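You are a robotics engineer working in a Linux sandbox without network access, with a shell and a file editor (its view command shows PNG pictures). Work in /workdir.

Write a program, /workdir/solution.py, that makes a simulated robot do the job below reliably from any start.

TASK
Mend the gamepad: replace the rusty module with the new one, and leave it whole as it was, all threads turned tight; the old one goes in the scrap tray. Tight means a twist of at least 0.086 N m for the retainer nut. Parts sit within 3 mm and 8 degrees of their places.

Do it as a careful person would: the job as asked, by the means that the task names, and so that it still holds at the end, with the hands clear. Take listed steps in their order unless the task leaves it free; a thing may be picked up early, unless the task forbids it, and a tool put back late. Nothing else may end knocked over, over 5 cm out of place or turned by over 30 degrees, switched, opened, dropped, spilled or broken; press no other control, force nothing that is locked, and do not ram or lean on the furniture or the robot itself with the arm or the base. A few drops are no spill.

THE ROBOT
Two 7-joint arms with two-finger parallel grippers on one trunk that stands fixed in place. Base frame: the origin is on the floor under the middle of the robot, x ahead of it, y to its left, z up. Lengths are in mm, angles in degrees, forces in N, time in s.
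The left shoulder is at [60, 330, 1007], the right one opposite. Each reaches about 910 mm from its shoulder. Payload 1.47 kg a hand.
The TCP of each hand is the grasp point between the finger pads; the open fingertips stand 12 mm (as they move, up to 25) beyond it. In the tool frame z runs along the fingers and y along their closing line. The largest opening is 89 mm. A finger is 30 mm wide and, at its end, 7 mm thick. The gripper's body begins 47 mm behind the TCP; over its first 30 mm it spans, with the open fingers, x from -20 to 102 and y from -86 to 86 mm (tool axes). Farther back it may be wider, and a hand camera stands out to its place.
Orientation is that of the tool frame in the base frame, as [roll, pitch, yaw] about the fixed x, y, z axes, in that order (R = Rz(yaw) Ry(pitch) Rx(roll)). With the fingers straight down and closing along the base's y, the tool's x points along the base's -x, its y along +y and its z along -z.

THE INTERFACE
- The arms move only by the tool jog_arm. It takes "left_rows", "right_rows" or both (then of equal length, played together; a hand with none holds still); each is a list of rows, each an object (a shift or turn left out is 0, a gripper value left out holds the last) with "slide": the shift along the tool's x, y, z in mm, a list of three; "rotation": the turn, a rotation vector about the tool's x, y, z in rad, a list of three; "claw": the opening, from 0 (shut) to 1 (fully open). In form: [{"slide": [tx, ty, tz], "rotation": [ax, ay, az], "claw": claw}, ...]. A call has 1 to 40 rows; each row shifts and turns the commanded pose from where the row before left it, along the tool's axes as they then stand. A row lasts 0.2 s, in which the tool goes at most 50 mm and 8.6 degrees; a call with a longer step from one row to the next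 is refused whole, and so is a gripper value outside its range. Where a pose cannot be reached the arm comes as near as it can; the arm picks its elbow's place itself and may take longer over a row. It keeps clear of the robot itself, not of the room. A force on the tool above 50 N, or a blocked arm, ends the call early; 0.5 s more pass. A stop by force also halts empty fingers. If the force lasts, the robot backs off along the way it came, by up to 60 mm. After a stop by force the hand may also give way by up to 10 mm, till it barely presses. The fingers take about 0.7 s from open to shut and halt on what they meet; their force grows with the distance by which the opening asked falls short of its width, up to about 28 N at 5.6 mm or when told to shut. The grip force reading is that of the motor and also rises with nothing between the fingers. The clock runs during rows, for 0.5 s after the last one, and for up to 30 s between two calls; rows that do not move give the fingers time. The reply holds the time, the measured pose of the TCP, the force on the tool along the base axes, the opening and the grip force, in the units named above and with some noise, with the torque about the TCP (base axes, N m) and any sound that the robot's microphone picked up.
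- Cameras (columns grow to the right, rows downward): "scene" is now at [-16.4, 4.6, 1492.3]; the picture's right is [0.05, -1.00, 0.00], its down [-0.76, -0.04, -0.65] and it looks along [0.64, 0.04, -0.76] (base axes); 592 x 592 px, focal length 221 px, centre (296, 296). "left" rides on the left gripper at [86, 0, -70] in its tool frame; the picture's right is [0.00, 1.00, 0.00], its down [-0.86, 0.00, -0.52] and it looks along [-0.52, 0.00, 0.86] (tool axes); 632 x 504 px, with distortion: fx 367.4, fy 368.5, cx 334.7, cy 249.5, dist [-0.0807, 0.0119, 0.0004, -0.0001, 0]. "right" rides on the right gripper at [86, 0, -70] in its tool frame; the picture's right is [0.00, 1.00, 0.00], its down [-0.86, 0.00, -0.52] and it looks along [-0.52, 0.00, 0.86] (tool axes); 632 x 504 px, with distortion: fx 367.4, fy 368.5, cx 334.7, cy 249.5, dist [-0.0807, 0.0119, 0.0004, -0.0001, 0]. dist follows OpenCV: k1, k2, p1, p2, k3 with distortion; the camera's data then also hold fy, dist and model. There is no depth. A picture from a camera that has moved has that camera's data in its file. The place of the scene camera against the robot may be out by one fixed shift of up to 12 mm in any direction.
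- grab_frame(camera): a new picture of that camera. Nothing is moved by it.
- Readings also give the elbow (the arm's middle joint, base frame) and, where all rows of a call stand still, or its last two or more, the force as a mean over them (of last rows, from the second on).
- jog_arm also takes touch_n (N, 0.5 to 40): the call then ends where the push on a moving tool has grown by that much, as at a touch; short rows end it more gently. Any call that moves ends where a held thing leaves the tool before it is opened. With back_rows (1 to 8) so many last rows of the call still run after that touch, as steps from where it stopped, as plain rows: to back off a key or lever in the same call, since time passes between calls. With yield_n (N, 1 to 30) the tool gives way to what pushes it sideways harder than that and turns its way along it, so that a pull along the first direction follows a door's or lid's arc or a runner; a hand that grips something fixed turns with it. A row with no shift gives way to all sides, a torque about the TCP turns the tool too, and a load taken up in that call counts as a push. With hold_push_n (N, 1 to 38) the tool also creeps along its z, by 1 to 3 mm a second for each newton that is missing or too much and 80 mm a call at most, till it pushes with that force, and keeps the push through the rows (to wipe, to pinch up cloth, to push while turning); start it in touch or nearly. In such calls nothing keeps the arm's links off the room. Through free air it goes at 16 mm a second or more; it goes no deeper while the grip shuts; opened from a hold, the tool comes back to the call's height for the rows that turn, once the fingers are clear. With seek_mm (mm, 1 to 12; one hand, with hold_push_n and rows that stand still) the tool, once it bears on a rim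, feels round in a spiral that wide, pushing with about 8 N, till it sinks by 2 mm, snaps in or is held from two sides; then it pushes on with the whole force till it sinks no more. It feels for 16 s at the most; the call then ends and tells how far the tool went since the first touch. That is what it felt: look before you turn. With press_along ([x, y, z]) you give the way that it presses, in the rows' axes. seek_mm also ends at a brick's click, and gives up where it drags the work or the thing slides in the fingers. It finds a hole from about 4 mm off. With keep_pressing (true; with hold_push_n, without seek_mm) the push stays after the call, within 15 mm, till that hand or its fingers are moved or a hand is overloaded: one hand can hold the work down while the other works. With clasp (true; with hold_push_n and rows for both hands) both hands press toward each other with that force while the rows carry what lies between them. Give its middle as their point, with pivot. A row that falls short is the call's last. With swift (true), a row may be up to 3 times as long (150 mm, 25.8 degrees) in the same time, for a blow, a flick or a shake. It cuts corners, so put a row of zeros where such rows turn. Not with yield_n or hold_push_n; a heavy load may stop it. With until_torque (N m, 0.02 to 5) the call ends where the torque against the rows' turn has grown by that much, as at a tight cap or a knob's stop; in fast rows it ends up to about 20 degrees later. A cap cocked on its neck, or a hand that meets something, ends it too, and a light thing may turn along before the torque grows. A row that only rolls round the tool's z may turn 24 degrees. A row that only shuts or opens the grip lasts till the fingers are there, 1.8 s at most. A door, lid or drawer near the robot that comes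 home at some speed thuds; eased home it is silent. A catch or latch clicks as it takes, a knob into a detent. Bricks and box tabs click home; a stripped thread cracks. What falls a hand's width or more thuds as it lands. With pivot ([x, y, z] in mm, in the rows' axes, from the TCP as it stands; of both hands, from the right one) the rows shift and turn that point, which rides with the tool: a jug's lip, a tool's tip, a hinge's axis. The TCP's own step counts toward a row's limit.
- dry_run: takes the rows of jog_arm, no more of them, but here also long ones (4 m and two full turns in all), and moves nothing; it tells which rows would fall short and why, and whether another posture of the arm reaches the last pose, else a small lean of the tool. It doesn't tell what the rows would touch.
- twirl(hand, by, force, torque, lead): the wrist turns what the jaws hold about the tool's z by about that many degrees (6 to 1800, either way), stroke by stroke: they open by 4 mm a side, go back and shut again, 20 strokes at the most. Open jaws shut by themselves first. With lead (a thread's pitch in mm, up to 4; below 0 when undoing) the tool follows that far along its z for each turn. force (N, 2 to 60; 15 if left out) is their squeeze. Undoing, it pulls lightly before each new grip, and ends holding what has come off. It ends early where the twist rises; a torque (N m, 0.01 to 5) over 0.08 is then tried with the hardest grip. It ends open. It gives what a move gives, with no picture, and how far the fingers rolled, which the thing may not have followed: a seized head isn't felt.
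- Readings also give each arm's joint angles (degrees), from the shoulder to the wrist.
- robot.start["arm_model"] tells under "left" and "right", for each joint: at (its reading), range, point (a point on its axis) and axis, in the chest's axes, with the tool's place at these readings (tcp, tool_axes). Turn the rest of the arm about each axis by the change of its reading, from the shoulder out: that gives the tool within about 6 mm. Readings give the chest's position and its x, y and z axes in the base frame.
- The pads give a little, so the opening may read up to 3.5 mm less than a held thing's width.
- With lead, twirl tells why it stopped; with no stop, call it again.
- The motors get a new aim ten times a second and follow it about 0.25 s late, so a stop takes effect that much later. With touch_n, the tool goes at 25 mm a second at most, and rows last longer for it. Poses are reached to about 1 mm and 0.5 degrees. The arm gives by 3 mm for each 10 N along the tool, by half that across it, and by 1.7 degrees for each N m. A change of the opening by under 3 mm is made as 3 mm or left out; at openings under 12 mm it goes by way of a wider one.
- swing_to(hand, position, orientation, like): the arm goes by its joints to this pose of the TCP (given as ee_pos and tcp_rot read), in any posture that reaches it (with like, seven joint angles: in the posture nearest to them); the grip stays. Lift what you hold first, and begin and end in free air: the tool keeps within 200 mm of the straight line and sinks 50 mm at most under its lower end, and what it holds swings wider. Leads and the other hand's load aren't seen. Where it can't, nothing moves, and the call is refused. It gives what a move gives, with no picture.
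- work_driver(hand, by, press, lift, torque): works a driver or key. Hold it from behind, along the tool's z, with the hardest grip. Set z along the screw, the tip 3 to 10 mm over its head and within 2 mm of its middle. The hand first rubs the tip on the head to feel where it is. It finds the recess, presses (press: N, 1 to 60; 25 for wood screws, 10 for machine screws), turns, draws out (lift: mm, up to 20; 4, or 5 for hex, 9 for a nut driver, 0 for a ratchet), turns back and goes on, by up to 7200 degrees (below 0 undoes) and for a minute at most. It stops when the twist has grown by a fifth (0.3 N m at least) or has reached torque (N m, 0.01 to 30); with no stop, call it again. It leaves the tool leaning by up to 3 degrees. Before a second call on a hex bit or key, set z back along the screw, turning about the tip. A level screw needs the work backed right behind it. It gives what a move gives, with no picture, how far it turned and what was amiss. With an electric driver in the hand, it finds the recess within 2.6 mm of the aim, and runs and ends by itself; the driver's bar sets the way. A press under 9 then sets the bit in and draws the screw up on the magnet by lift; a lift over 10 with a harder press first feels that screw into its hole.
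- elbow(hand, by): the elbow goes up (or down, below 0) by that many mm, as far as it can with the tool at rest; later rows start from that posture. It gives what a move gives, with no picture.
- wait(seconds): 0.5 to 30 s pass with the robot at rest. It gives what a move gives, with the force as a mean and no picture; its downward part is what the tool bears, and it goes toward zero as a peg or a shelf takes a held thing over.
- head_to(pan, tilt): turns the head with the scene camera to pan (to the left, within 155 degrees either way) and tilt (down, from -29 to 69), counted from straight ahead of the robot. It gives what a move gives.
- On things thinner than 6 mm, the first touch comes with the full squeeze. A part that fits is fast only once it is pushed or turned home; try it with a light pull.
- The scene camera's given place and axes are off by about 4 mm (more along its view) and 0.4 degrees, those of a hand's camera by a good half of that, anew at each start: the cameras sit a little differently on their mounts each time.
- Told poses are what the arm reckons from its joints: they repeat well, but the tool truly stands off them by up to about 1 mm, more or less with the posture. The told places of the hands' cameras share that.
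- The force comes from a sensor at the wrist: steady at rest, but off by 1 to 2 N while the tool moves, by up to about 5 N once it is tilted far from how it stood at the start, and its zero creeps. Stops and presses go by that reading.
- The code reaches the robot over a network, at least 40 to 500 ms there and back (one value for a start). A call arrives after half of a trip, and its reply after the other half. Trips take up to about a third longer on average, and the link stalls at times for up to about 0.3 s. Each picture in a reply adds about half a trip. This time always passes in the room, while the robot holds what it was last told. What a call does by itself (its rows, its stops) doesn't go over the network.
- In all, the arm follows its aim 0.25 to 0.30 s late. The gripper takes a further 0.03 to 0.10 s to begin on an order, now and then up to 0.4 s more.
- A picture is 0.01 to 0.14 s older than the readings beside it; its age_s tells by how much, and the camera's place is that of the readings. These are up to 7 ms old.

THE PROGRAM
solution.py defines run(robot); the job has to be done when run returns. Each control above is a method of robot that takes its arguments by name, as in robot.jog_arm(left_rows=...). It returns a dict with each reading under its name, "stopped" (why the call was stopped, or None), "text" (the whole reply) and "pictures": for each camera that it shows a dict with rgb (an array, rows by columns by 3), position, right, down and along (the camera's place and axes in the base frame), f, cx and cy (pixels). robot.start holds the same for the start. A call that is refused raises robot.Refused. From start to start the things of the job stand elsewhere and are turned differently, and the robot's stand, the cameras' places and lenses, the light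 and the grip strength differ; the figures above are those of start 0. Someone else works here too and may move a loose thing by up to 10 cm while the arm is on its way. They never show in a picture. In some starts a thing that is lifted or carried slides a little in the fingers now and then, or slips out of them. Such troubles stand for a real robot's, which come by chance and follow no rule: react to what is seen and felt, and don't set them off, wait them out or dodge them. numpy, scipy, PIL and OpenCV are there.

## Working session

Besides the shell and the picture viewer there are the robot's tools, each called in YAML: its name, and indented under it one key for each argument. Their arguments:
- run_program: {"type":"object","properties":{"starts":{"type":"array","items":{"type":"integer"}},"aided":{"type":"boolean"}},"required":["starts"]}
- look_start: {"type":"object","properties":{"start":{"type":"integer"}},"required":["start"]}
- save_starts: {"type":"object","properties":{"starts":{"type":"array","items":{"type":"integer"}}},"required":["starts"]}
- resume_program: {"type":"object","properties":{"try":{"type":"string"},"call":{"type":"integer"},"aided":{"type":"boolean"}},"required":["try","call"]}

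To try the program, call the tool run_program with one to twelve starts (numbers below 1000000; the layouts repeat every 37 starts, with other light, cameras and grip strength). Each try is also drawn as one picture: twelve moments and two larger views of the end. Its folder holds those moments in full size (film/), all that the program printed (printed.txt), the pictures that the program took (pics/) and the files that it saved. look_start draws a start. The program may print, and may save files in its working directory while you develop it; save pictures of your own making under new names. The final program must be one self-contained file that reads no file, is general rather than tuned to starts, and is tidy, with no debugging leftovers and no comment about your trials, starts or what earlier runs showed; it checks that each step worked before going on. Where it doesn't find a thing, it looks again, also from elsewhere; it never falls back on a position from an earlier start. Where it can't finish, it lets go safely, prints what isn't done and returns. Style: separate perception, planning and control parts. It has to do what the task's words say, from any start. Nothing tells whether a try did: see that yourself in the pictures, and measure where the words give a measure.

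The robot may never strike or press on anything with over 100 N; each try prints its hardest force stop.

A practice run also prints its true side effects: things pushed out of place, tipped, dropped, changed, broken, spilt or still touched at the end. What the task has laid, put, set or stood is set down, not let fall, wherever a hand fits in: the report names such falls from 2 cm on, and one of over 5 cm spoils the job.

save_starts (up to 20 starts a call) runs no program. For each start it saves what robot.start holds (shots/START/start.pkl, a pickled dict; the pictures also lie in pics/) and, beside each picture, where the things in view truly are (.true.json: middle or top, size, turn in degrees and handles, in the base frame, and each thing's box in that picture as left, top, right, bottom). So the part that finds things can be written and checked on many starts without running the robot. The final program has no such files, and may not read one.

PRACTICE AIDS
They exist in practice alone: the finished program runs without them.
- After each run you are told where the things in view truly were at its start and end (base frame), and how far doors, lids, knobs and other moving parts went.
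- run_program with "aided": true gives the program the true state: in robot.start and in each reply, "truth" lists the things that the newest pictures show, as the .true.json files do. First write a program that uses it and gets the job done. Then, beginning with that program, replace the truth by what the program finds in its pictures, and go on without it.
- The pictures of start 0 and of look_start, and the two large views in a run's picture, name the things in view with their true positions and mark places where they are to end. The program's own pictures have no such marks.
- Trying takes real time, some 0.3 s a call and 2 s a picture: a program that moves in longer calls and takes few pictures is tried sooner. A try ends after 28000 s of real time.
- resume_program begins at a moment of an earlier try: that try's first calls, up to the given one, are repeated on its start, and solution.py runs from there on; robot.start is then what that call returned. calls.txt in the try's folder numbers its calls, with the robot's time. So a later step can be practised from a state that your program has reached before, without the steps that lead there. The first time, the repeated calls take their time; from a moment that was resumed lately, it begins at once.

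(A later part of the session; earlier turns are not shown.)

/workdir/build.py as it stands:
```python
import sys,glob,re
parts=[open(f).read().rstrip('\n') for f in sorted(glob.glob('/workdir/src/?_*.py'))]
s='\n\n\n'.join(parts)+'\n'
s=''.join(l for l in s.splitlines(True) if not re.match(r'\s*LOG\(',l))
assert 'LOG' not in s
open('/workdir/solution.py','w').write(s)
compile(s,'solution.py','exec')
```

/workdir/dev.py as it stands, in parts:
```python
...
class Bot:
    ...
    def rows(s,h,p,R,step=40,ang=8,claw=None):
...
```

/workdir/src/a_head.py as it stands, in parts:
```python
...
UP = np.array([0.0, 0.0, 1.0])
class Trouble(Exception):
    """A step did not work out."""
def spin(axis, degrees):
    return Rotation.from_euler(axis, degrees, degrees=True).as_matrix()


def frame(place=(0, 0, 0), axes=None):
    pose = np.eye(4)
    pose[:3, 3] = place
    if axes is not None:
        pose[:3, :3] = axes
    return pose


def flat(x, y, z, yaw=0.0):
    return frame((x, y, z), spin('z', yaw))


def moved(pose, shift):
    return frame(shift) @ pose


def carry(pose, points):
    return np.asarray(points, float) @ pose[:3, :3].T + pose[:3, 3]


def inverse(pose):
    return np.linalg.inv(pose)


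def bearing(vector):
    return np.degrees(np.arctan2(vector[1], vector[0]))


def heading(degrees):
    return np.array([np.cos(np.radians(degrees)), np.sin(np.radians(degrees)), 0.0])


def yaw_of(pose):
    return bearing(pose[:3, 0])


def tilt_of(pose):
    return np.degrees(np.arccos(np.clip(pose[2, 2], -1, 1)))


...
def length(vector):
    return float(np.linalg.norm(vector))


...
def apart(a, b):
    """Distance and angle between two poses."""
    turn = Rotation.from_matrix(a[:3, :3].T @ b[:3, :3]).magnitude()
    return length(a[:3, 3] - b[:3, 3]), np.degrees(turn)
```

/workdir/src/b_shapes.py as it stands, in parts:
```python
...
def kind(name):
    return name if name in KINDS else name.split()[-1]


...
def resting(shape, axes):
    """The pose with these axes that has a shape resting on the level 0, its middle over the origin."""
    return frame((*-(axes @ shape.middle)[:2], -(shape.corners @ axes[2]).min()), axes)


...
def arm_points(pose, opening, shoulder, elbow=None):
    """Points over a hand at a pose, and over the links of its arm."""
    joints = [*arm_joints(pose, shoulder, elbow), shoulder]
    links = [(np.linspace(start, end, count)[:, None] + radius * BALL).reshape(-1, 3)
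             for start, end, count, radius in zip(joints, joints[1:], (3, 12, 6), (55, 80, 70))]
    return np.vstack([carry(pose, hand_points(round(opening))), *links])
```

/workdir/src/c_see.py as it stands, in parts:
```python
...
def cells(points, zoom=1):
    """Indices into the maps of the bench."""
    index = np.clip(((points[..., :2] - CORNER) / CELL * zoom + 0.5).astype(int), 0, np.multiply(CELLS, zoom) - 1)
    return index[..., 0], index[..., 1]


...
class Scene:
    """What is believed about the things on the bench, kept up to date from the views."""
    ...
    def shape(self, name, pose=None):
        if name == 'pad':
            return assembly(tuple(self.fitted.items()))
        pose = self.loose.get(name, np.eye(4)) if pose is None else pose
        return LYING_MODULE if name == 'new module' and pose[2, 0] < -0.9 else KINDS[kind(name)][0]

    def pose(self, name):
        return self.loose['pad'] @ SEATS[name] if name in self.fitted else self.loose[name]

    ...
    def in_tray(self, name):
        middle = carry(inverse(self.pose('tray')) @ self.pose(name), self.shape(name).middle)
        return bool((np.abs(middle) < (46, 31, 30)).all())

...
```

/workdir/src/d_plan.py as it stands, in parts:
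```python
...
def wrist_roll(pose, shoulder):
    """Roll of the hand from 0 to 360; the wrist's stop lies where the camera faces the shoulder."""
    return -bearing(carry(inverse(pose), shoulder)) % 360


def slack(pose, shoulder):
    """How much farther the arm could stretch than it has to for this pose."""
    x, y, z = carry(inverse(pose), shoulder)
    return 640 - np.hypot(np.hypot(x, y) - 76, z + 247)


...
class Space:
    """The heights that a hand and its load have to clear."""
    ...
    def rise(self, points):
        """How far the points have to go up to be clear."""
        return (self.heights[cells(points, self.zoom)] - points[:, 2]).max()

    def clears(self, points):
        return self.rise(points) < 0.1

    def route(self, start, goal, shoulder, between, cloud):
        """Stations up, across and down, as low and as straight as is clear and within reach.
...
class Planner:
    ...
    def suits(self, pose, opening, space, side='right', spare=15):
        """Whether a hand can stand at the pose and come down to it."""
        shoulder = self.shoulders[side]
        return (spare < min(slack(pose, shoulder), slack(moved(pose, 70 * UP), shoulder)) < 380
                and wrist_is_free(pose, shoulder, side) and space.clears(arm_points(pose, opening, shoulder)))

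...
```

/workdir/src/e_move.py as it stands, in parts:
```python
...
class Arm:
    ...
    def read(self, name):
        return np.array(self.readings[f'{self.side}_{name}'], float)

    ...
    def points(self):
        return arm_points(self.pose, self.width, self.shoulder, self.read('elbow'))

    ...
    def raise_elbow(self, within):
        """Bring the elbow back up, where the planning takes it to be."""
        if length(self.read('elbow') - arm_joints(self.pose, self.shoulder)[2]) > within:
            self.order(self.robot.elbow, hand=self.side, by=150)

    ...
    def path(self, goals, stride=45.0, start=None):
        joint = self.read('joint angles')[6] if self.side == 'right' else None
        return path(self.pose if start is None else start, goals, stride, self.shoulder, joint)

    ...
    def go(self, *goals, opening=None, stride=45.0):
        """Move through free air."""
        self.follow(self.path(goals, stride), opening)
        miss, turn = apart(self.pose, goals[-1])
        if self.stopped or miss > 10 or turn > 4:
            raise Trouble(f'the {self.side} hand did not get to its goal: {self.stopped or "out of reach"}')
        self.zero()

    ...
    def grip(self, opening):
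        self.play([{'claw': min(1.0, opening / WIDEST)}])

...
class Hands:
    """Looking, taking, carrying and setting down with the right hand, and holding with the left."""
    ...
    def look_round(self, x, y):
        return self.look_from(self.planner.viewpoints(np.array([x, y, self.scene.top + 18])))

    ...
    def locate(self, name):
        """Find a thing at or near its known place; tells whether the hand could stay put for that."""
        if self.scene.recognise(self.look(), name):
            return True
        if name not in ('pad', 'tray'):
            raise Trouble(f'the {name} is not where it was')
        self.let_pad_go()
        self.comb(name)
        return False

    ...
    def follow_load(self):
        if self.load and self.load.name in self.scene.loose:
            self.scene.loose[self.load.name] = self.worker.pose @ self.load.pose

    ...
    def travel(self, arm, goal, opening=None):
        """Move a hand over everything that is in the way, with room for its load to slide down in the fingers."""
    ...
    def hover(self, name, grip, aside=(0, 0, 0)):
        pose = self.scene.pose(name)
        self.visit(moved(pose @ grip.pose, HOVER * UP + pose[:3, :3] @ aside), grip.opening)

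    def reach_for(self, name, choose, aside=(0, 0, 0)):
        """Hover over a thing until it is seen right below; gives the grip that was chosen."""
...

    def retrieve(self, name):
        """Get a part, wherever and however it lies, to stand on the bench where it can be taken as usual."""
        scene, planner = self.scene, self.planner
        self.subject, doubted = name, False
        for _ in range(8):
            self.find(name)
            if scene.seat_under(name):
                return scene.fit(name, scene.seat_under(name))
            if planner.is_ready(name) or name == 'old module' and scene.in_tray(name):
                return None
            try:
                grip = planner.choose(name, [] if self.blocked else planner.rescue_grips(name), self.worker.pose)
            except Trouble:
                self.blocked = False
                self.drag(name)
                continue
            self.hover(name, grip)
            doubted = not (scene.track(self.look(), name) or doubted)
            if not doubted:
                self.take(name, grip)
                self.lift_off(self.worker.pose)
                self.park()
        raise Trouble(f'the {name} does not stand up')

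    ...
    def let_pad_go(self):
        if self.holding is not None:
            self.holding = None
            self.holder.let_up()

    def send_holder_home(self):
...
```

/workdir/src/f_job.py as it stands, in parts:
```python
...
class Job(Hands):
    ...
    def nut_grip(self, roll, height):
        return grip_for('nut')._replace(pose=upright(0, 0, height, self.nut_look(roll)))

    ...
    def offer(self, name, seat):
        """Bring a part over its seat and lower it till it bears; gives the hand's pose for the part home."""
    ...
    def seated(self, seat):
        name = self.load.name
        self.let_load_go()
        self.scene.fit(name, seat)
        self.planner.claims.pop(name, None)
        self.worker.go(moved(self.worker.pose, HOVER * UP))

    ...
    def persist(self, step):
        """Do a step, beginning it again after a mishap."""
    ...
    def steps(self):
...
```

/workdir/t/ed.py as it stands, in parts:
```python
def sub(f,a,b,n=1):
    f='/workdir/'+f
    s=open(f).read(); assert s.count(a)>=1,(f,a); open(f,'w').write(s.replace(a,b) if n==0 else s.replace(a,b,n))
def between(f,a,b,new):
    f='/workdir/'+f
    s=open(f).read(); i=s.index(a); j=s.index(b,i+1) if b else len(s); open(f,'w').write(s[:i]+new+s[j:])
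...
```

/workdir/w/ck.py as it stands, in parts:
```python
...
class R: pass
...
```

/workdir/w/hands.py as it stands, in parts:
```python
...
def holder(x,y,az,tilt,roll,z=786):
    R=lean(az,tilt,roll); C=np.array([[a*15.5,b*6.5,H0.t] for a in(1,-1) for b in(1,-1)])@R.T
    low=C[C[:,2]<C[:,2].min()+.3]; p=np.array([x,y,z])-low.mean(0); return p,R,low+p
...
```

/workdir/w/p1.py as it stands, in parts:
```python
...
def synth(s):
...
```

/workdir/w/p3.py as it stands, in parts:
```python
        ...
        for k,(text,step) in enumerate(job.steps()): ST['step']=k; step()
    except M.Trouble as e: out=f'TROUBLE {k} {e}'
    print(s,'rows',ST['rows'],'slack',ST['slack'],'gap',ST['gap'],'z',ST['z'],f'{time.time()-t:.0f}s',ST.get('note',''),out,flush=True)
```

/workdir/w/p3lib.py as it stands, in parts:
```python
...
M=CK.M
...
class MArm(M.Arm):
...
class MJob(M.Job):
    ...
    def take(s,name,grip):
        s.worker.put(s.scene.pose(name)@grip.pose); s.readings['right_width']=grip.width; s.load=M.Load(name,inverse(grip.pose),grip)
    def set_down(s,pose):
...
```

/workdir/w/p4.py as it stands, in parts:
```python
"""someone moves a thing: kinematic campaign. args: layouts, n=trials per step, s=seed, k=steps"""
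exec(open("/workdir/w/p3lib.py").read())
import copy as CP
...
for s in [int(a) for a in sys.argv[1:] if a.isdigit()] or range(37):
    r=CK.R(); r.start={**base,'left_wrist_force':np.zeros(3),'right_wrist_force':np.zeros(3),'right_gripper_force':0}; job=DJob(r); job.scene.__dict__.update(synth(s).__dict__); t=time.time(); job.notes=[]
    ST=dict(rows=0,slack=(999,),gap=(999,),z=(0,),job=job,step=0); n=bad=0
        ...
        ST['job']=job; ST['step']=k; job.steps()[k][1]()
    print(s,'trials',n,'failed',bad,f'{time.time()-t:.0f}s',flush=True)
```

View /workdir/v/seq.png

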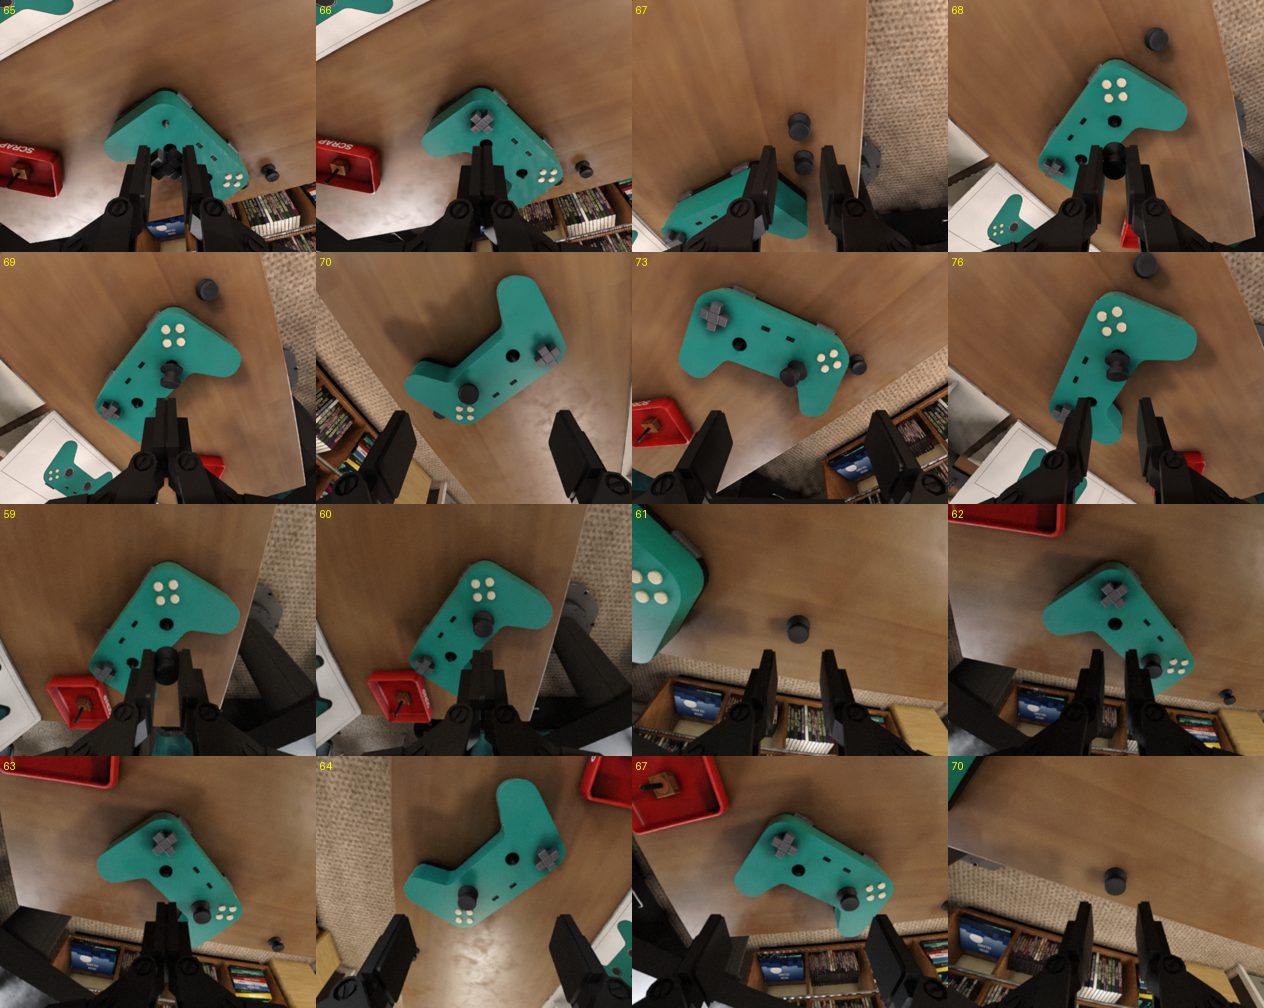

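```bash
cd /workdir && cat t/ed.py && PYTHONPATH=t python3 - <<'EOF'
from ed import *
between(E,'    def travel(self, arm, goal, opening=None):','    def hover(self',
'''    def travel(self, arm, goal, opening=None):
        """Move a hand over everything that is in the way, with room for its load to slide down in the fingers.

        The fingers take up their new opening on the way or, if there is no room for that, at the goal."""
        other = self.holder if arm is self.worker else self.worker
        load = self.load if arm is self.worker else None
        cargo = carry(load.pose, self.scene.shape(load.name).points[::5]) if load else np.empty((0, 3))

        def cloud(width, sag, pose):
            limb = arm_points(pose, arm.width if width is None else width, arm.shoulder)
            return np.vstack([limb, carry(pose, cargo) - sag * UP])

        for (margin, sag), width in product(((18, 14), (10, 6), (4, 0)), dict.fromkeys((opening, None))):
            space = Space(self.scene, [load.name] if load else [], other.points, margin, 10 if load else 50)
            stations = space.route(arm.pose, goal, arm.shoulder, lambda way: arm.path(way[1:], 15.0, way[0]),
                                   partial(cloud, width, sag))
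            if stations:
                arm.go(*stations, opening=width, stride=25.0 if load and load.name == 'pad' else 45.0)
                arm.raise_elbow(40 if arm is self.worker else 130)
                if width != opening:
                    arm.grip(opening)
                return self.follow_load()
        raise Trouble('no clear way was found')

''')
EOF
sed -n '/def travel/,/def reach_for/p' src/e_move.py; python3 build.py; python3 w/r129.py | tail -24; cat w/p1.py | head -50; cat w/ck.py
```

```text
def sub(f,a,b,n=1):
    f='/workdir/'+f
    s=open(f).read(); assert s.count(a)>=1,(f,a); open(f,'w').write(s.replace(a,b) if n==0 else s.replace(a,b,n))
def between(f,a,b,new):
    f='/workdir/'+f
    s=open(f).read(); i=s.index(a); j=s.index(b,i+1) if b else len(s); open(f,'w').write(s[:i]+new+s[j:])
B,C,D,E,F='src/b_shapes.py','src/c_see.py','src/d_plan.py','src/e_move.py','src/f_job.py'
    def travel(self, arm, goal, opening=None):
        """Move a hand over everything that is in the way, with room for its load to slide down in the fingers.

        The fingers take up their new opening on the way or, if there is no room for that, at the goal."""
        other = self.holder if arm is self.worker else self.worker
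        load = self.load if arm is self.worker else None
        cargo = carry(load.pose, self.scene.shape(load.name).points[::5]) if load else np.empty((0, 3))

        def cloud(width, sag, pose):
            limb = arm_points(pose, arm.width if width is None else width, arm.shoulder)
            return np.vstack([limb, carry(pose, cargo) - sag * UP])

        for (margin, sag), width in product(((18, 14), (10, 6), (4, 0)), dict.fromkeys((opening, None))):
            space = Space(self.scene, [load.name] if load else [], other.points, margin, 10 if load else 50)
            stations = space.route(arm.pose, goal, arm.shoulder, lambda way: arm.path(way[1:], 15.0, way[0]),
                                   partial(cloud, width, sag))
            if stations:
                arm.go(*stations, opening=width, stride=25.0 if load and load.name == 'pad' else 45.0)
                arm.raise_elbow(40 if arm is self.worker else 130)
                if width != opening:
                    arm.grip(opening)
                return self.follow_load()
        raise Trouble('no clear way was found')

    def hover(self, name, grip, aside=(0, 0, 0)):
        pose = self.scene.pose(name)
        self.visit(moved(pose @ grip.pose, HOVER * UP + pose[:3, :3] @ aside), grip.opening)

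    def reach_for(self, name, choose, aside=(0, 0, 0)):
tool [[ 9.0000e-01 -2.9000e-01  3.3000e-01  7.9886e+02]
 [-2.7000e-01 -9.6000e-01 -1.0000e-01 -7.7770e+01]
 [ 3.4000e-01 -0.0000e+00 -9.4000e-01  8.2748e+02]
 [ 0.0000e+00  0.0000e+00  0.0000e+00  1.0000e+00]] slack -1.1132485447229783 roll 220.50162027251775 top 739.7
{'pad': array([605., -67., 740.]), 'tray': array([515., 146., 740.]), 'new module': array([793., -77., 750.])}
  start rise 18 [np.float64(57.7), np.float64(126.8)]
  start rise 10 [np.float64(19.1), np.float64(109.2)]
  start rise 4 [np.float64(-6.4), np.float64(96.8)]
0 goal [766. -97. 867.] slack 64 roll 70 tilt 24
   go [[733.0, -100.0, 827.0], [699.0, -119.0, 867.0], [766.0, -97.0, 867.0]]
from m3 import *
import pickle
MAPS=pickle.load(open('/workdir/w/maps.pkl','rb'))
LEAF={0:(727,197),3:(763,233),4:(763,162),11:(727,197),14:(692,162),15:(692,162),23:(727,56),36:(727,56)}
def synth(s):
    T=truth(f'start{s}'); S=Scene()
    if s in MAPS: m=MAPS[s]
    elif s==16: m=MAPS[34]
    elif s==27: m=MAPS[26]
    elif 'leaflet' not in T: m=MAPS[21]
    else:
        l=np.array(T['leaflet'][0][:2]); k=min(LEAF,key=lambda k:abs((l-LEAF[k]).sum())+.3*length(l-LEAF[k])); d=np.round((l-LEAF[k])/CELL).astype(int)
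        m=[np.roll(a,tuple(d),(0,1)) for a in MAPS[k]]
    S.extent,S.bare,S.heights=m
    c,y=T['gamepad body']; S.loose['pad']=flat(*c[:2],740,y)
    c,y=T['scrap tray']; S.loose['tray']=flat(*c[:2],740,y)
    c,y=T['module']; S.loose['new module']=flat(*c[:2],740,y+MY)@frame((-13,0,0))@ON_ITS_SIDE
    return S
MY=0
SH={'left':np.array([60,330,1007.]),'right':np.array([60,-330,1007.])}
if __name__=='__main__':
  for r in sorted(glob.glob('/workdir/runs/022_start*'))[:4]:
    S=scene_of(r); print(r,bearing(S.loose['new module'][:3,2]),truth(r)['module'])
import sys,glob,pickle,numpy as np
src='\n\n'.join(open(f).read() for f in sorted(glob.glob('/workdir/src/?_*.py')))
import types
M=types.ModuleType('solution'); M.__dict__['LOG']=print; exec(compile(src,'src','exec'),M.__dict__)
globals().update({k:v for k,v in M.__dict__.items() if not k.startswith('__')})
class R: pass
def ck(run,k):
    st=pickle.load(open((glob.glob(f'/workdir/runs/{run}')+glob.glob(f'/workdir/runs/{run}*'))[0]+f'/ck{k}.pkl','rb'))
    r=R(); r.start=st['readings']; job=Job(r)
    job.scene.__dict__.update(st['scene']); job.planner.claims=st['claims']
    job.scene.fitted=st['fitted'] if isinstance(st['fitted'],dict) else {n:'old module' if x else n for n,x in st['fitted']}
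    job.__dict__.update(st['job']); return jobTraceback (most recent call last):
  File "/workdir/w/r129.py", line 22, in <module>
    try: job.travel(w,g,89.)
         ~~~~~~~~~~^^^^^^^^^
  File "/workdir/solution.py", line 1626, in travel
    arm.grip(opening)
    ~~~~~~~~^^^^^^^^^
  File "/workdir/solution.py", line 1464, in grip
    self.play([{'claw': min(1.0, opening / WIDEST)}])
    ~~~~~~~~~^^^^^^^^^^^^^^^^^^^^^^^^^^^^^^^^^^^^^^^^
  File "/workdir/solution.py", line 1405, in play
    self.order(self.robot.jog_arm, **{f'{self.side}_rows': rows[first:first + 40]}, **options)
               ^^^^^^^^^^^^^^^^^^
AttributeError: type object 'R' has no attribute 'jog_arm'
```

```bash
cd /workdir && nproc && cat > w/fz.py <<'EOF'
"""whole job, kinematics only, with things moved and dropped"""
exec(open("/workdir/w/p3lib.py").read())
import io,contextlib,traceback
def free_place(job,name,pose,far,rng,turn=20):
    S=job.scene; sp=M.Space(S,[name],margin=2)
    for _ in range(200):
        p=frame(pose[:3,3]+far*np.sqrt(rng.random())*heading(rng.uniform(0,360)),spin('z',rng.uniform(-turn,turn))@pose[:3,:3])
        pts=carry(p,S.shape(name).points)
        if S.bare[M.cells(pts)].all() and sp.clears(pts): return p
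    return None
class FArm(MArm):
    def play(s,rows,**k):
        job=ST['job']; ev=ST['ev']
        if s.side=='right' and job.load and ST.get('trav') and ('drop',ST['step']) in ev and job.load.name in job.scene.loose:
            ev.remove(('drop',ST['step'])); rng=ST['rng']; n=job.load.name; old=job.scene.loose[n]
            k=int(rng.integers(1,len(rows)+1)); super().play(rows[:k]); S=job.scene; now=s.pose@job.load.pose
            ax=spin('z',rng.uniform(0,360) if n not in('pad','shell') else yaw_of(now))
            if M.kind(n) in('module','old module') and rng.random()<.7: ax=ax@spin('y',90)
            if M.kind(n) in('cap','nut'): ax=ax@spin('y',rng.choice([0,90,90,180] if n!='nut' else [0,90]))
            if n=='cross': ax=ax@spin('y',rng.choice([0,0,180]))
            p=free_place(job,n,moved(M.resting(S.shape(n),ax),(*now[:2,3],S.top)) if n!='pad' else frame((*now[:2,3],S.top),ax),rng.choice([20,60,120]) if n not in('pad','shell') else 30,rng)
            if p is None: return super().play(rows[k:])
            ST['true'][n]=p; ST['lost']=True; s.readings['right_width']=0; ST['note']+=f' drop{ST["step"]}:{n}@{p[:2,3].round().tolist()}/{round(tilt_of(p))}'
            raise M.Trouble('slipped')
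        w=s.readings[s.side+'_width']; super().play(rows,**k)
        if s.side=='right' and job.load and not ST.get('lost'): s.readings['right_width']=max(s.readings['right_width'],job.load.grip.width)
    def relax(s): pass
class FJob(MJob):
    def travel(s,a,g,o=None):
        ST['trav']=True
        try: return super().travel(a,g,o)
        finally: ST['trav']=False
    def shove(s,n):
        if ('move',ST['step']) in ST['ev'] and n in s.scene.loose and not(s.load and s.load.name==n) and not (n=='pad' and s.holding is not None):
            ST['ev'].remove(('move',ST['step'])); p=free_place(s,n,s.scene.pose(n),100,ST['rng'])
            if p is not None: ST['true'][n]=p; ST['note']+=f' move{ST["step"]}:{n}@{p[:2,3].round().tolist()}'
        return n in ST['true']
    def locate(s,n):
        if not s.shove(n): return True
        if n not in('pad','tray'): raise M.Trouble('not where it was')
        s.let_pad_go(); s.comb(n); return False
    def comb(s,n):
        next(s.look_round(*s.scene.pose(n)[:2,3]),None)
        if n in ST['true']: s.scene.loose[n]=ST['true'].pop(n)
    def find(s,n):
        super().find(n)
        if n in ST['true']: s.scene.loose[n]=ST['true'].pop(n)
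    def take(s,n,g): ST['lost']=False; super().take(n,g)
    def hover(s,n,g,aside=(0,0,0)):
        super().hover(n,g,aside)
        if sys._getframe(1).f_code.co_name=='retrieve': s.shove(n)
    def set_down(s,pose):
        n=s.load.name; super().set_down(pose); p=s.scene.loose[n]
        if tilt_of(p)<60 and n=='old module' and not s.scene.in_tray(n): s.scene.loose[n]=flat(*p[:2,3],s.scene.top,yaw_of(p))
    def unscrew(s):
        if 'nut' in s.scene.fitted: super().unscrew()
    def screw_on(s):
        if 'nut' not in s.scene.fitted: s.offer('nut','nut'); s.seated('nut')
        s.reach_for('nut',lambda:s.nut_grip(135,29))
M.Arm=FArm; M.Scene.track=lambda s,v,n:n not in ST['true']
def one(seed):
    global ST
    s=seed%37; rng=np.random.default_rng(seed)
    r=CK.R(); r.start={**base,'left_wrist_force':np.zeros(3),'right_wrist_force':np.zeros(3),'right_gripper_force':0}; job=FJob(r); job.scene.__dict__.update(synth(s).__dict__); t=time.time()
    ev={('move',int(rng.choice([2,3,3,3,11]))),('move',int(rng.integers(4,20))),('drop',int(rng.integers(2,20))),('drop',int(rng.integers(2,20)))}
    ST=dict(rows=0,slack=(999,),gap=(999,),z=(0,),job=job,step=0,ev=ev,rng=rng,true={},note=''); out=''; buf=io.StringIO()
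    try:
        with contextlib.redirect_stdout(sys.stdout if 'V' in sys.argv else buf):
            for k,(text,step) in enumerate(job.steps()): ST['step']=k; job.persist(step)
        d=M.apart(job.scene.pose('pad'),job.home)
        if d[0]>45 or d[1]>28: out=f'AWAY {d[0]:.0f} {d[1]:.0f}'
    except M.Trouble as e: out=f'TROUBLE {k} '+'|'.join(dict.fromkeys(buf.getvalue().replace('Mishap: ','').splitlines()[-6:]))
    except Exception as e: out='CRASH '+traceback.format_exc()[-600:]
    extra=[l for l in dict.fromkeys(buf.getvalue().splitlines()) if 'slipped' not in l and 'not where' not in l]
    print(seed,s,'slack',ST['slack'],'gap',ST['gap'][0],f'{time.time()-t:.0f}s',ST['note'],out or (extra or ''),flush=True)
if __name__=='__main__':
    if 'V' in sys.argv: M.LOG=lambda *a:print(traceback.format_exc()[-1500:]) if a[0]=='MISHAP' else None
    M.traceback=traceback
    for a in sys.argv[1:]:
        if a.isdigit(): one(int(a))
EOF
cd w && export OMP_NUM_THREADS=1 OPENBLAS_NUM_THREADS=1 && time (seq 0 7 | timeout 550 xargs -P $(nproc) -n1 python3 fz.py)
```

```text
2
0 0 slack (-6, 11, 'right') gap 195 9s  drop6:cross@[691.0, -194.0]/0 move11:pad@[666.0, 8.0] drop11:pad@[621.0, -47.0]/0 move14:nut@[560.0, 16.0] ['Mishap: the pad has been moved.']
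1 1 slack (16, 11, 'right') gap 194 9s  move3:new module@[784.0, -133.0] move12:new module@[483.0, -5.0] drop19:pad@[591.0, -56.0]/0 
2 2 slack (41, 3, 'right') gap 203 7s  drop3:new module@[594.0, -51.0]/90 drop7:shell@[717.0, -293.0]/0 move8:pad@[644.0, -162.0] move11:pad@[587.0, -235.0] ['Mishap: the pad has been moved.']
3 3 slack (27, 3, 'right') gap 201 9s  drop5:right cap@[528.0, -9.0]/180 move5:right cap@[610.0, -33.0] drop6:cross@[448.0, 113.0]/0 move11:pad@[495.0, 67.0] ['Mishap: the pad has been moved.']
4 4 slack (-3, 19, 'right') gap 188 35s  drop11:old module@[559.0, -84.0]/90 drop17:right cap@[678.0, -281.0]/90 move19:pad@[710.0, -69.0] 
5 5 slack (26, 3, 'right') gap 211 7s  drop2:pad@[619.0, -117.0]/0 move3:new module@[564.0, 90.0] move16:cross@[725.0, -303.0] drop16:cross@[641.0, -197.0]/0 
6 6 slack (19, 3, 'right') gap 196 24s  move3:new module@[764.0, -145.0] drop8:nut@[680.0, 21.0]/90 drop11:old module@[705.0, -276.0]/90 move12:new module@[454.0, -22.0] 
7 7 slack (22, 11, 'right') gap 185 37s  move11:pad@[685.0, -117.0] move14:nut@[528.0, -55.0] drop14:nut@[583.0, -152.0]/0 ['Mishap: the pad has been moved.']
real	2m21.189s
user	2m17.832s
sys	0m3.319s
```

```bash
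cd /workdir && cp w/final_070.py solution.py && cd w && export OMP_NUM_THREADS=1 OPENBLAS_NUM_THREADS=1 && seq 8 221 | xargs -P 2 -n4 python3 fz.py > fz1.txt 2>&1; wc -l fz1.txt
```

```text
Still running in the background as job /tmp/bash_jobs.1000/4f3165d28efd (pid 8245).
```

```bash
cd /workdir/w && sleep 570; wc -l fz1.txt; grep -E "TROUBLE|AWAY|CRASH" fz1.txt | cut -c1-420
```

```text
214 fz1.txt
21 21 slack (20, 3, 'right') gap 331 9s  move3:new module@[944.0, -148.0] TROUBLE 3 the new module cannot be got at.
24 24 slack (-13, 9, 'right') gap 181 81s  move3:new module@[719.0, -33.0] move9:pad@[608.0, 46.0] drop9:bar@[671.0, -40.0]/0 TROUBLE 9 slipped.|there is no room to set the bar down.
89 15 slack (9, 6, 'right') gap 149 9s  drop6:cross@[605.0, -31.0]/180 TROUBLE 6 slipped.|no clear way was found.
145 34 slack (6, 3, 'right') gap 195 28s  move3:new module@[744.0, -48.0] drop3:new module@[737.0, -87.0]/90 drop6:cross@[620.0, -149.0]/0 TROUBLE 6 slipped.|the cross cannot be got at.
```

```bash
cd /workdir/w && for s in 89 145 24; do python3 fz.py $s V 2>&1 | grep -v "^ *[\^~]*$" | grep -E "File|Trouble|Mishap" | tail -9 | cut -c1-150; echo; done; grep -oE "Mishap: [^.]*" fz1.txt | sort | uniq -c; awk '{print $4}' fz1.txt | tr -d '(,' | sort -n | head -12 | xargs;  grep -oE "gap [0-9]+" fz1.txt | sort -k2 -n | head -8 | xargs
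```

```text
  File "src", line 2119, in recover
  File "src", line 2114, in free_hands
  File "src", line 1713, in park
  File "/workdir/w/fz.py", line 53, in set_down
  File "<string>", line 39, in set_down
  File "src", line 1691, in set_down
  File "/workdir/w/fz.py", line 31, in travel
  File "src", line 1631, in travel
solution.Trouble: no clear way was found

  File "src", line 1737, in retrieve
  File "src", line 1221, in choose
solution.Trouble: no grip suits the cross
  File "src", line 2133, in persist
  File "src", line 2123, in recover
  File "src", line 1740, in retrieve
  File "src", line 1717, in drag
  File "src", line 1250, in drag
solution.Trouble: the cross cannot be got at

  File "src", line 1708, in park
  File "src", line 1206, in parking
solution.Trouble: there is no room to set the bar down
  File "src", line 2133, in persist
  File "src", line 2119, in recover
  File "src", line 2114, in free_hands
  File "src", line 1711, in park
  File "src", line 1206, in parking
solution.Trouble: there is no room to set the bar down

      2 Mishap: no clear way was found
      1 Mishap: no grip suits the cross
      1 Mishap: no grip suits the nut
      4 Mishap: no grip suits the pad
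     61 Mishap: the pad has been moved
-41 -34 -27 -17 -16 -16 -13 -11 -6 -6 -6 -6
gap 149 gap 173 gap 178 gap 178 gap 178 gap 178 gap 178 gap 181
```

```bash
cd /workdir/w && grep -E "slack \(-(1[0-9]|[2-9][0-9])" fz1.txt | cut -c1-260; cat > fzd.py <<'EOF'
import sys
src=open('/workdir/w/fz.py').read().replace("if __name__=='__main__':","if 0:")
exec(src)
M.traceback=traceback
_p=MArm.play
def play(s,rows,**k):
    b=ST['slack'][0]; _p(s,rows,**k)
    if ST['slack'][0]<min(b,-9): print('   slack',ST['slack'],[f.name for f in traceback.extract_stack()[-9:-2]],s.pose[:3,3].round(),round(180-tilt_of(s.pose)))
MArm.play=play
_t=M.Hands.travel
def travel(s,a,g,o=None):
    try: return _t(s,a,g,o)
    except M.Trouble as e:
        if 'clear way' in str(e):
            sh=a.shoulder; print('   noway',a.side,[f.name for f in traceback.extract_stack()[-8:-2]],[(p[:3,3].round().tolist(),round(M.slack(p,sh)),round(180-tilt_of(p)),round(M.wrist_roll(p,sh)),round(bearing(-p[:3,2]))) for p in (a.pose,g)])
        raise
M.Hands.travel=travel
for a in sys.argv[1:]:
    if a.isdigit(): one(int(a))
EOF
python3 fzd.py 89 $(grep -E "slack \(-(1[0-9]|[2-9][0-9])|'Mishap: no clear" fz1.txt | awk '$1!=24{print $1}') | cut -c1-260 | uniq
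```

```text
12 12 slack (-11, 16, 'right') gap 198 5s  move3:new module@[867.0, -186.0] move8:pad@[647.0, -10.0] drop19:pad@[631.0, -63.0]/0 
13 13 slack (-34, 11, 'right') gap 207 9s  move11:pad@[730.0, -79.0] drop16:cross@[741.0, -264.0]/180 move17:right cap@[708.0, -325.0] drop17:right cap@[800.0, -199.0]/90 ['Mishap: the pad has been moved.']
24 24 slack (-13, 9, 'right') gap 181 81s  move3:new module@[719.0, -33.0] move9:pad@[608.0, 46.0] drop9:bar@[671.0, -40.0]/0 TROUBLE 9 slipped.|there is no room to set the bar down.
49 12 slack (-16, 16, 'right') gap 198 8s  move2:pad@[656.0, -88.0] move9:pad@[667.0, -43.0] drop17:right cap@[698.0, -247.0]/180 
72 35 slack (-16, 11, 'right') gap 189 19s  drop2:pad@[675.0, -136.0]/0 move11:pad@[692.0, -28.0] drop12:new module@[495.0, 17.0]/0 move17:right cap@[710.0, -278.0] ['Mishap: the pad has been moved.']
80 6 slack (-27, 11, 'right') gap 195 36s  drop2:pad@[642.0, -121.0]/0 move11:pad@[704.0, -19.0] move15:shell@[838.0, -249.0] ['Mishap: the pad has been moved.']
111 0 slack (-17, 6, 'right') gap 197 9s  move3:new module@[777.0, -146.0] drop5:right cap@[702.0, -232.0]/0 move6:pad@[686.0, -92.0] ['Mishap: the pad has been moved.']
168 20 slack (-41, 16, 'right') gap 198 13s  drop2:pad@[626.0, -97.0]/0 move3:new module@[697.0, 81.0] drop3:new module@[667.0, -135.0]/0 move8:pad@[658.0, 17.0] 
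89 15 slack (9, 6, 'right') gap 149 10s  drop6:cross@[605.0, -31.0]/180 TROUBLE 6    noway right ['recover', 'free_hands', 'park', 'set_down', 'set_down', 'set_down'] [([388.0, 123.0, 916.0], 162, 62, 272, 157), ([356.0, -16.0, 799.0], 383, 28, 330, -113)]|no 
12 12 slack (-11, 16, 'right') gap 198 6s  move3:new module@[867.0, -186.0] move8:pad@[647.0, -10.0] drop19:pad@[631.0, -63.0]/0 ["   slack (-10, 16, 'right') ['hover', 'visit', 'travel', 'travel', 'travel', 'go', 'follow'] [671.  47. 864.] 0", "   slack (-11,
13 13 slack (-34, 11, 'right') gap 207 9s  move11:pad@[730.0, -79.0] drop16:cross@[741.0, -264.0]/180 move17:right cap@[708.0, -325.0] drop17:right cap@[800.0, -199.0]/90 ["   slack (-30, 11, 'right') ['hover', 'visit', 'travel', 'travel', 'travel', 'go', 'fol
49 12 slack (-16, 16, 'right') gap 198 8s  move2:pad@[656.0, -88.0] move9:pad@[667.0, -43.0] drop17:right cap@[698.0, -247.0]/180 ["   slack (-15, 16, 'right') ['hover', 'visit', 'travel', 'travel', 'travel', 'go', 'follow'] [698.  10. 864.] 0", "   slack (-16
72 35 slack (-16, 11, 'right') gap 189 18s  drop2:pad@[675.0, -136.0]/0 move11:pad@[692.0, -28.0] drop12:new module@[495.0, 17.0]/0 move17:right cap@[710.0, -278.0] ["   slack (-11, 11, 'right') ['hover', 'visit', 'travel', 'travel', 'travel', 'go', 'follow'] 
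80 6 slack (-27, 11, 'right') gap 195 34s  drop2:pad@[642.0, -121.0]/0 move11:pad@[704.0, -19.0] move15:shell@[838.0, -249.0] ["   slack (-24, 11, 'right') ['hover', 'visit', 'travel', 'travel', 'travel', 'go', 'follow'] [710.  12. 835.] 0", 'Mishap: the pad h
86 12 slack (29, 6, 'right') gap 198 11s  drop5:right cap@[678.0, -182.0]/90 move11:pad@[643.0, 24.0] move13:bar@[544.0, -94.0] ["   noway right ['pull_off', 'hold_pad', 'reach_for', 'hover', 'hover', 'visit'] [([620.0, -60.0, 878.0], 82, 0, 70, 12), ([649.0, 
111 0 slack (-17, 6, 'right') gap 197 9s  move3:new module@[777.0, -146.0] drop5:right cap@[702.0, -232.0]/0 move6:pad@[686.0, -92.0] ["   slack (-17, 6, 'right') ['hover', 'visit', 'travel', 'travel', 'travel', 'go', 'follow'] [725. -44. 864.] 0", 'Mishap: th
124 13 slack (8, 3, 'right') gap 207 11s  move11:pad@[694.0, -37.0] move16:cross@[701.0, -246.0] drop16:cross@[521.0, -134.0]/0 ["   noway right ['pull_off', 'hold_pad', 'reach_for', 'hover', 'hover', 'visit'] [([652.0, -124.0, 878.0], 77, 0, 70, 158), ([709.0
168 20 slack (-41, 16, 'right') gap 198 13s  drop2:pad@[626.0, -97.0]/0 move3:new module@[697.0, 81.0] drop3:new module@[667.0, -135.0]/0 move8:pad@[658.0, 17.0] ["   slack (-11, 12, 'right') ['hover', 'visit', 'travel', 'travel', 'travel', 'go', 'follow'] [67
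```

```bash
cd /workdir && ls -d runs/*/ | wc -l; grep -h "^Mishap" runs/*/printed.txt | sed 's/(.*//; s/: stopped.*//' | cut -c1-70 | sort | uniq -c | sort -rn | head -30; python3 - <<'EOF'
import glob,re,numpy as np
for f in sorted(glob.glob('/workdir/runs/*/log.txt')):
    step=''
    L=open(f).read().splitlines()
    for i,l in enumerate(L):
        if l.startswith('====='): step=l[6:30]; mis=False
        if 'MISHAP' in l or 'INJECT' in l: mis=True
        m=re.match(r'\s+see (.*?) \[(.*?)\] (\S+) share (\S+) \[(.*?)\]',l)
        if m and not step.startswith(('0','1 ')):
            d=np.array(m.group(5).split(),float)
            if np.hypot(*d[:2])>25 and float(m.group(4))>.5 and not mis: print(f.split('/')[-2],step,m.group(1),d.round())
EOF
```

```text
201
     96 Mishap: the load slipped out of the fingers.
     36 Mishap: no grip suits the new module.
     30 Mishap: the old module does not stay put.
     22 Mishap: the right hand did not get to its goal: out of reach.
     18 Mishap: the left hand cannot get at the pad.
     13 Mishap: the left hand did not get to its goal: out of reach.
     12 Mishap: no clear way was found.
     10 Mishap: the left hand did not find the pad.
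      9 Mishap: no grip suits the cross.
      6 Mishap: the pad did not come to rest on the bench.
      6 Mishap: the new module is nowhere in sight.
      6 Mishap: the new module cannot be got at.
      6 Mishap: the left cap did not come loose.
      6 Mishap: the cross does not stay put.
      6 Mishap: no bench is in sight.
      5 Mishap: the right cap did not come loose.
      5 Mishap: the fingers missed the new module.
      5 Mishap: no grip suits the shell.
      4 Mishap: there is no room to work on the pad.
      4 Mishap: the nut did not come to rest on the bench.
      4 Mishap: the hand met something on its way to the shell.
      4 Mishap: the hand met something on its way to the left module.
      4 Mishap: no grip suits the old module.
      4 Mishap: it went wrong four times.
      4 Mishap: it is not clear which module is rusty.
      3 Mishap: the right cap is nowhere in sight.
      3 Mishap: the new module is caught.
      3 Mishap: the new module did not click home.
      2 Mishap: the shell has slid in the fingers.
      2 Mishap: the right hand did not get to its goal
040_start10 18 fit the left cap call left cap [43. 38.  0.]
040_start18 3 stand the new module u new module [-78.  34.   0.]
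051_start22 17 fit the right cap cal right cap [78. 52.  0.]
057_start47 16 fit the cross call 56 cross [48. 45.  0.]
```

```bash
cd /workdir && PYTHONPATH=t python3 - <<'EOF'
from ed import *
sub(D,'''        """Whether a hand can stand at the pose and come down to it."""
        shoulder = self.shoulders[side]
        return (spare < min(slack(pose, shoulder), slack(moved(pose, 70 * UP), shoulder)) < 380
''','''        """Whether a hand can stand at the pose and come down to it, well away from the other arm's shoulder."""
        shoulder, other = self.shoulders[side], self.shoulders['left' if side == 'right' else 'right']
        return (spare < min(slack(pose, shoulder), slack(moved(pose, 70 * UP), shoulder)) < 380
                and length(carry(pose, -247 * UP) - other) > 300
''')
EOF
cd w && cat > fz2.py <<'EOF'
"""parts lying right beside the pad"""
import sys
exec(open('/workdir/w/fz.py').read().replace("if __name__=='__main__':","if 0:"))
M.traceback=traceback
def near(seed):
    global ST
    s=seed%37; rng=np.random.default_rng(seed)
    r=CK.R(); r.start={**base,'left_wrist_force':np.zeros(3),'right_wrist_force':np.zeros(3),'right_gripper_force':0}; job=FJob(r); job.scene.__dict__.update(synth(s).__dict__)
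    ST=dict(rows=0,slack=(999,),gap=(999,),z=(0,),job=job,step=0,ev=set(),rng=rng,true={},note='')
    for k,(text,step) in enumerate(job.steps()[:7 if seed%2 else 10]): step()
    job.send_holder_home(); S=job.scene
    for n in ['cross','left cap','new module']+['nut']*(1-seed%2):
      for rep in range(2):
        old=S.loose[n]; cl=dict(job.planner.claims)
        for _ in range(3000):
            ax=spin('z',rng.uniform(0,360))@spin('y',rng.choice({'cross':[0,180],'left cap':[0,90,180],'nut':[0,90],'new module':[0,90,90]}[n]))
            p=moved(M.resting(S.shape(n),ax),(*(S.pose('pad')[:2,3]+rng.uniform(-110,110,2)),S.top)); pts=carry(p,S.shape(n).points)
            if _==0: a=M.Space(S,[n],margin=1); b=M.Space(S,[n],margin=3.9)
            if S.extent[M.cells(pts)].all() and a.clears(pts) and not b.clears(pts): break
        ST['true'][n]=p; loc=carry(inverse(S.pose('pad'))@p,S.shape(n).middle); out='ok'
        try: job.retrieve(n)
        except M.Trouble as e: out=f'FAIL {e}'; job.load=None
        print(seed,n,loc[:2].round().tolist(),round(tilt_of(p)),out,flush=True)
        S.loose[n]=old; job.planner.claims=cl; job.worker.put(job.RESTS['right'])
for a in sys.argv[1:]:
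    if a.isdigit(): near(int(a))
EOF
export OMP_NUM_THREADS=1 OPENBLAS_NUM_THREADS=1; seq 0 23 | timeout 560 xargs -P 2 -n3 python3 fz2.py > fz2.txt 2>&1; wc -l fz2.txt; grep -v ok$ fz2.txt | cut -c1-200
```

```text
168 fz2.txt
11 cross [-47.0, 63.0] 180 FAIL no clear way was found
19 left cap [-43.0, -50.0] 180 FAIL no clear way was found
```

```bash
cd /workdir/w && cat > fz2d.py <<'EOF'
import sys
exec(open('/workdir/w/fz2.py').read().replace("if a.isdigit(): near","if 0: near"))
_t=M.Hands.travel
def travel(s,a,g,o=None):
    try: return _t(s,a,g,o)
    except M.Trouble as e:
        if 'clear way' in str(e):
            sh=a.shoulder; print('   noway',a.side,[f.name for f in traceback.extract_stack()[-7:-2]],[(p[:3,3].round().tolist(),'sl',round(M.slack(p,sh)),'lean',round(180-tilt_of(p)),'roll',round(M.wrist_roll(p,sh)),'side',round(bearing(-p[:3,2])),'rise',round(M.Space(s.scene,[s.load.name] if s.load else [],s.holder.points,4,10 if s.load else 50).rise(M.arm_points(p,a.width,sh)))) for p in (a.pose,g)])
            print([round(M.slack(p,sh)) for p in a.path([g],15.)])
        raise
M.Hands.travel=travel
for a in sys.argv[1:]:
    if a.isdigit(): near(int(a))
EOF
python3 fz2d.py 11 19 | grep -v ok$
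```

```text
   noway right ['near', 'retrieve', 'hover', 'hover', 'visit'] [([428.0, 60.0, 968.0], 'sl', 135, 'lean', 0, 'roll', 290, 'side', 27, 'rise', -151), ([421.0, 76.0, 816.0], 'sl', 35, 'lean', 62, 'roll', 299, 'side', 114, 'rise', 467)]
[135, 130, 125, 118, 111, 103, 94, 84, 73, 61, 49, 35, 35]
11 cross [-47.0, 63.0] 180 FAIL no clear way was found
   noway right ['near', 'retrieve', 'hover', 'hover', 'visit'] [([436.0, 68.0, 968.0], 'sl', 125, 'lean', 0, 'roll', 290, 'side', -65, 'rise', -151), ([428.0, 86.0, 818.0], 'sl', 42, 'lean', 55, 'roll', 299, 'side', 115, 'rise', 432)]
[125, 121, 117, 112, 106, 99, 92, 84, 74, 64, 53, 42, 42]
19 left cap [-43.0, -50.0] 180 FAIL no clear way was found
```

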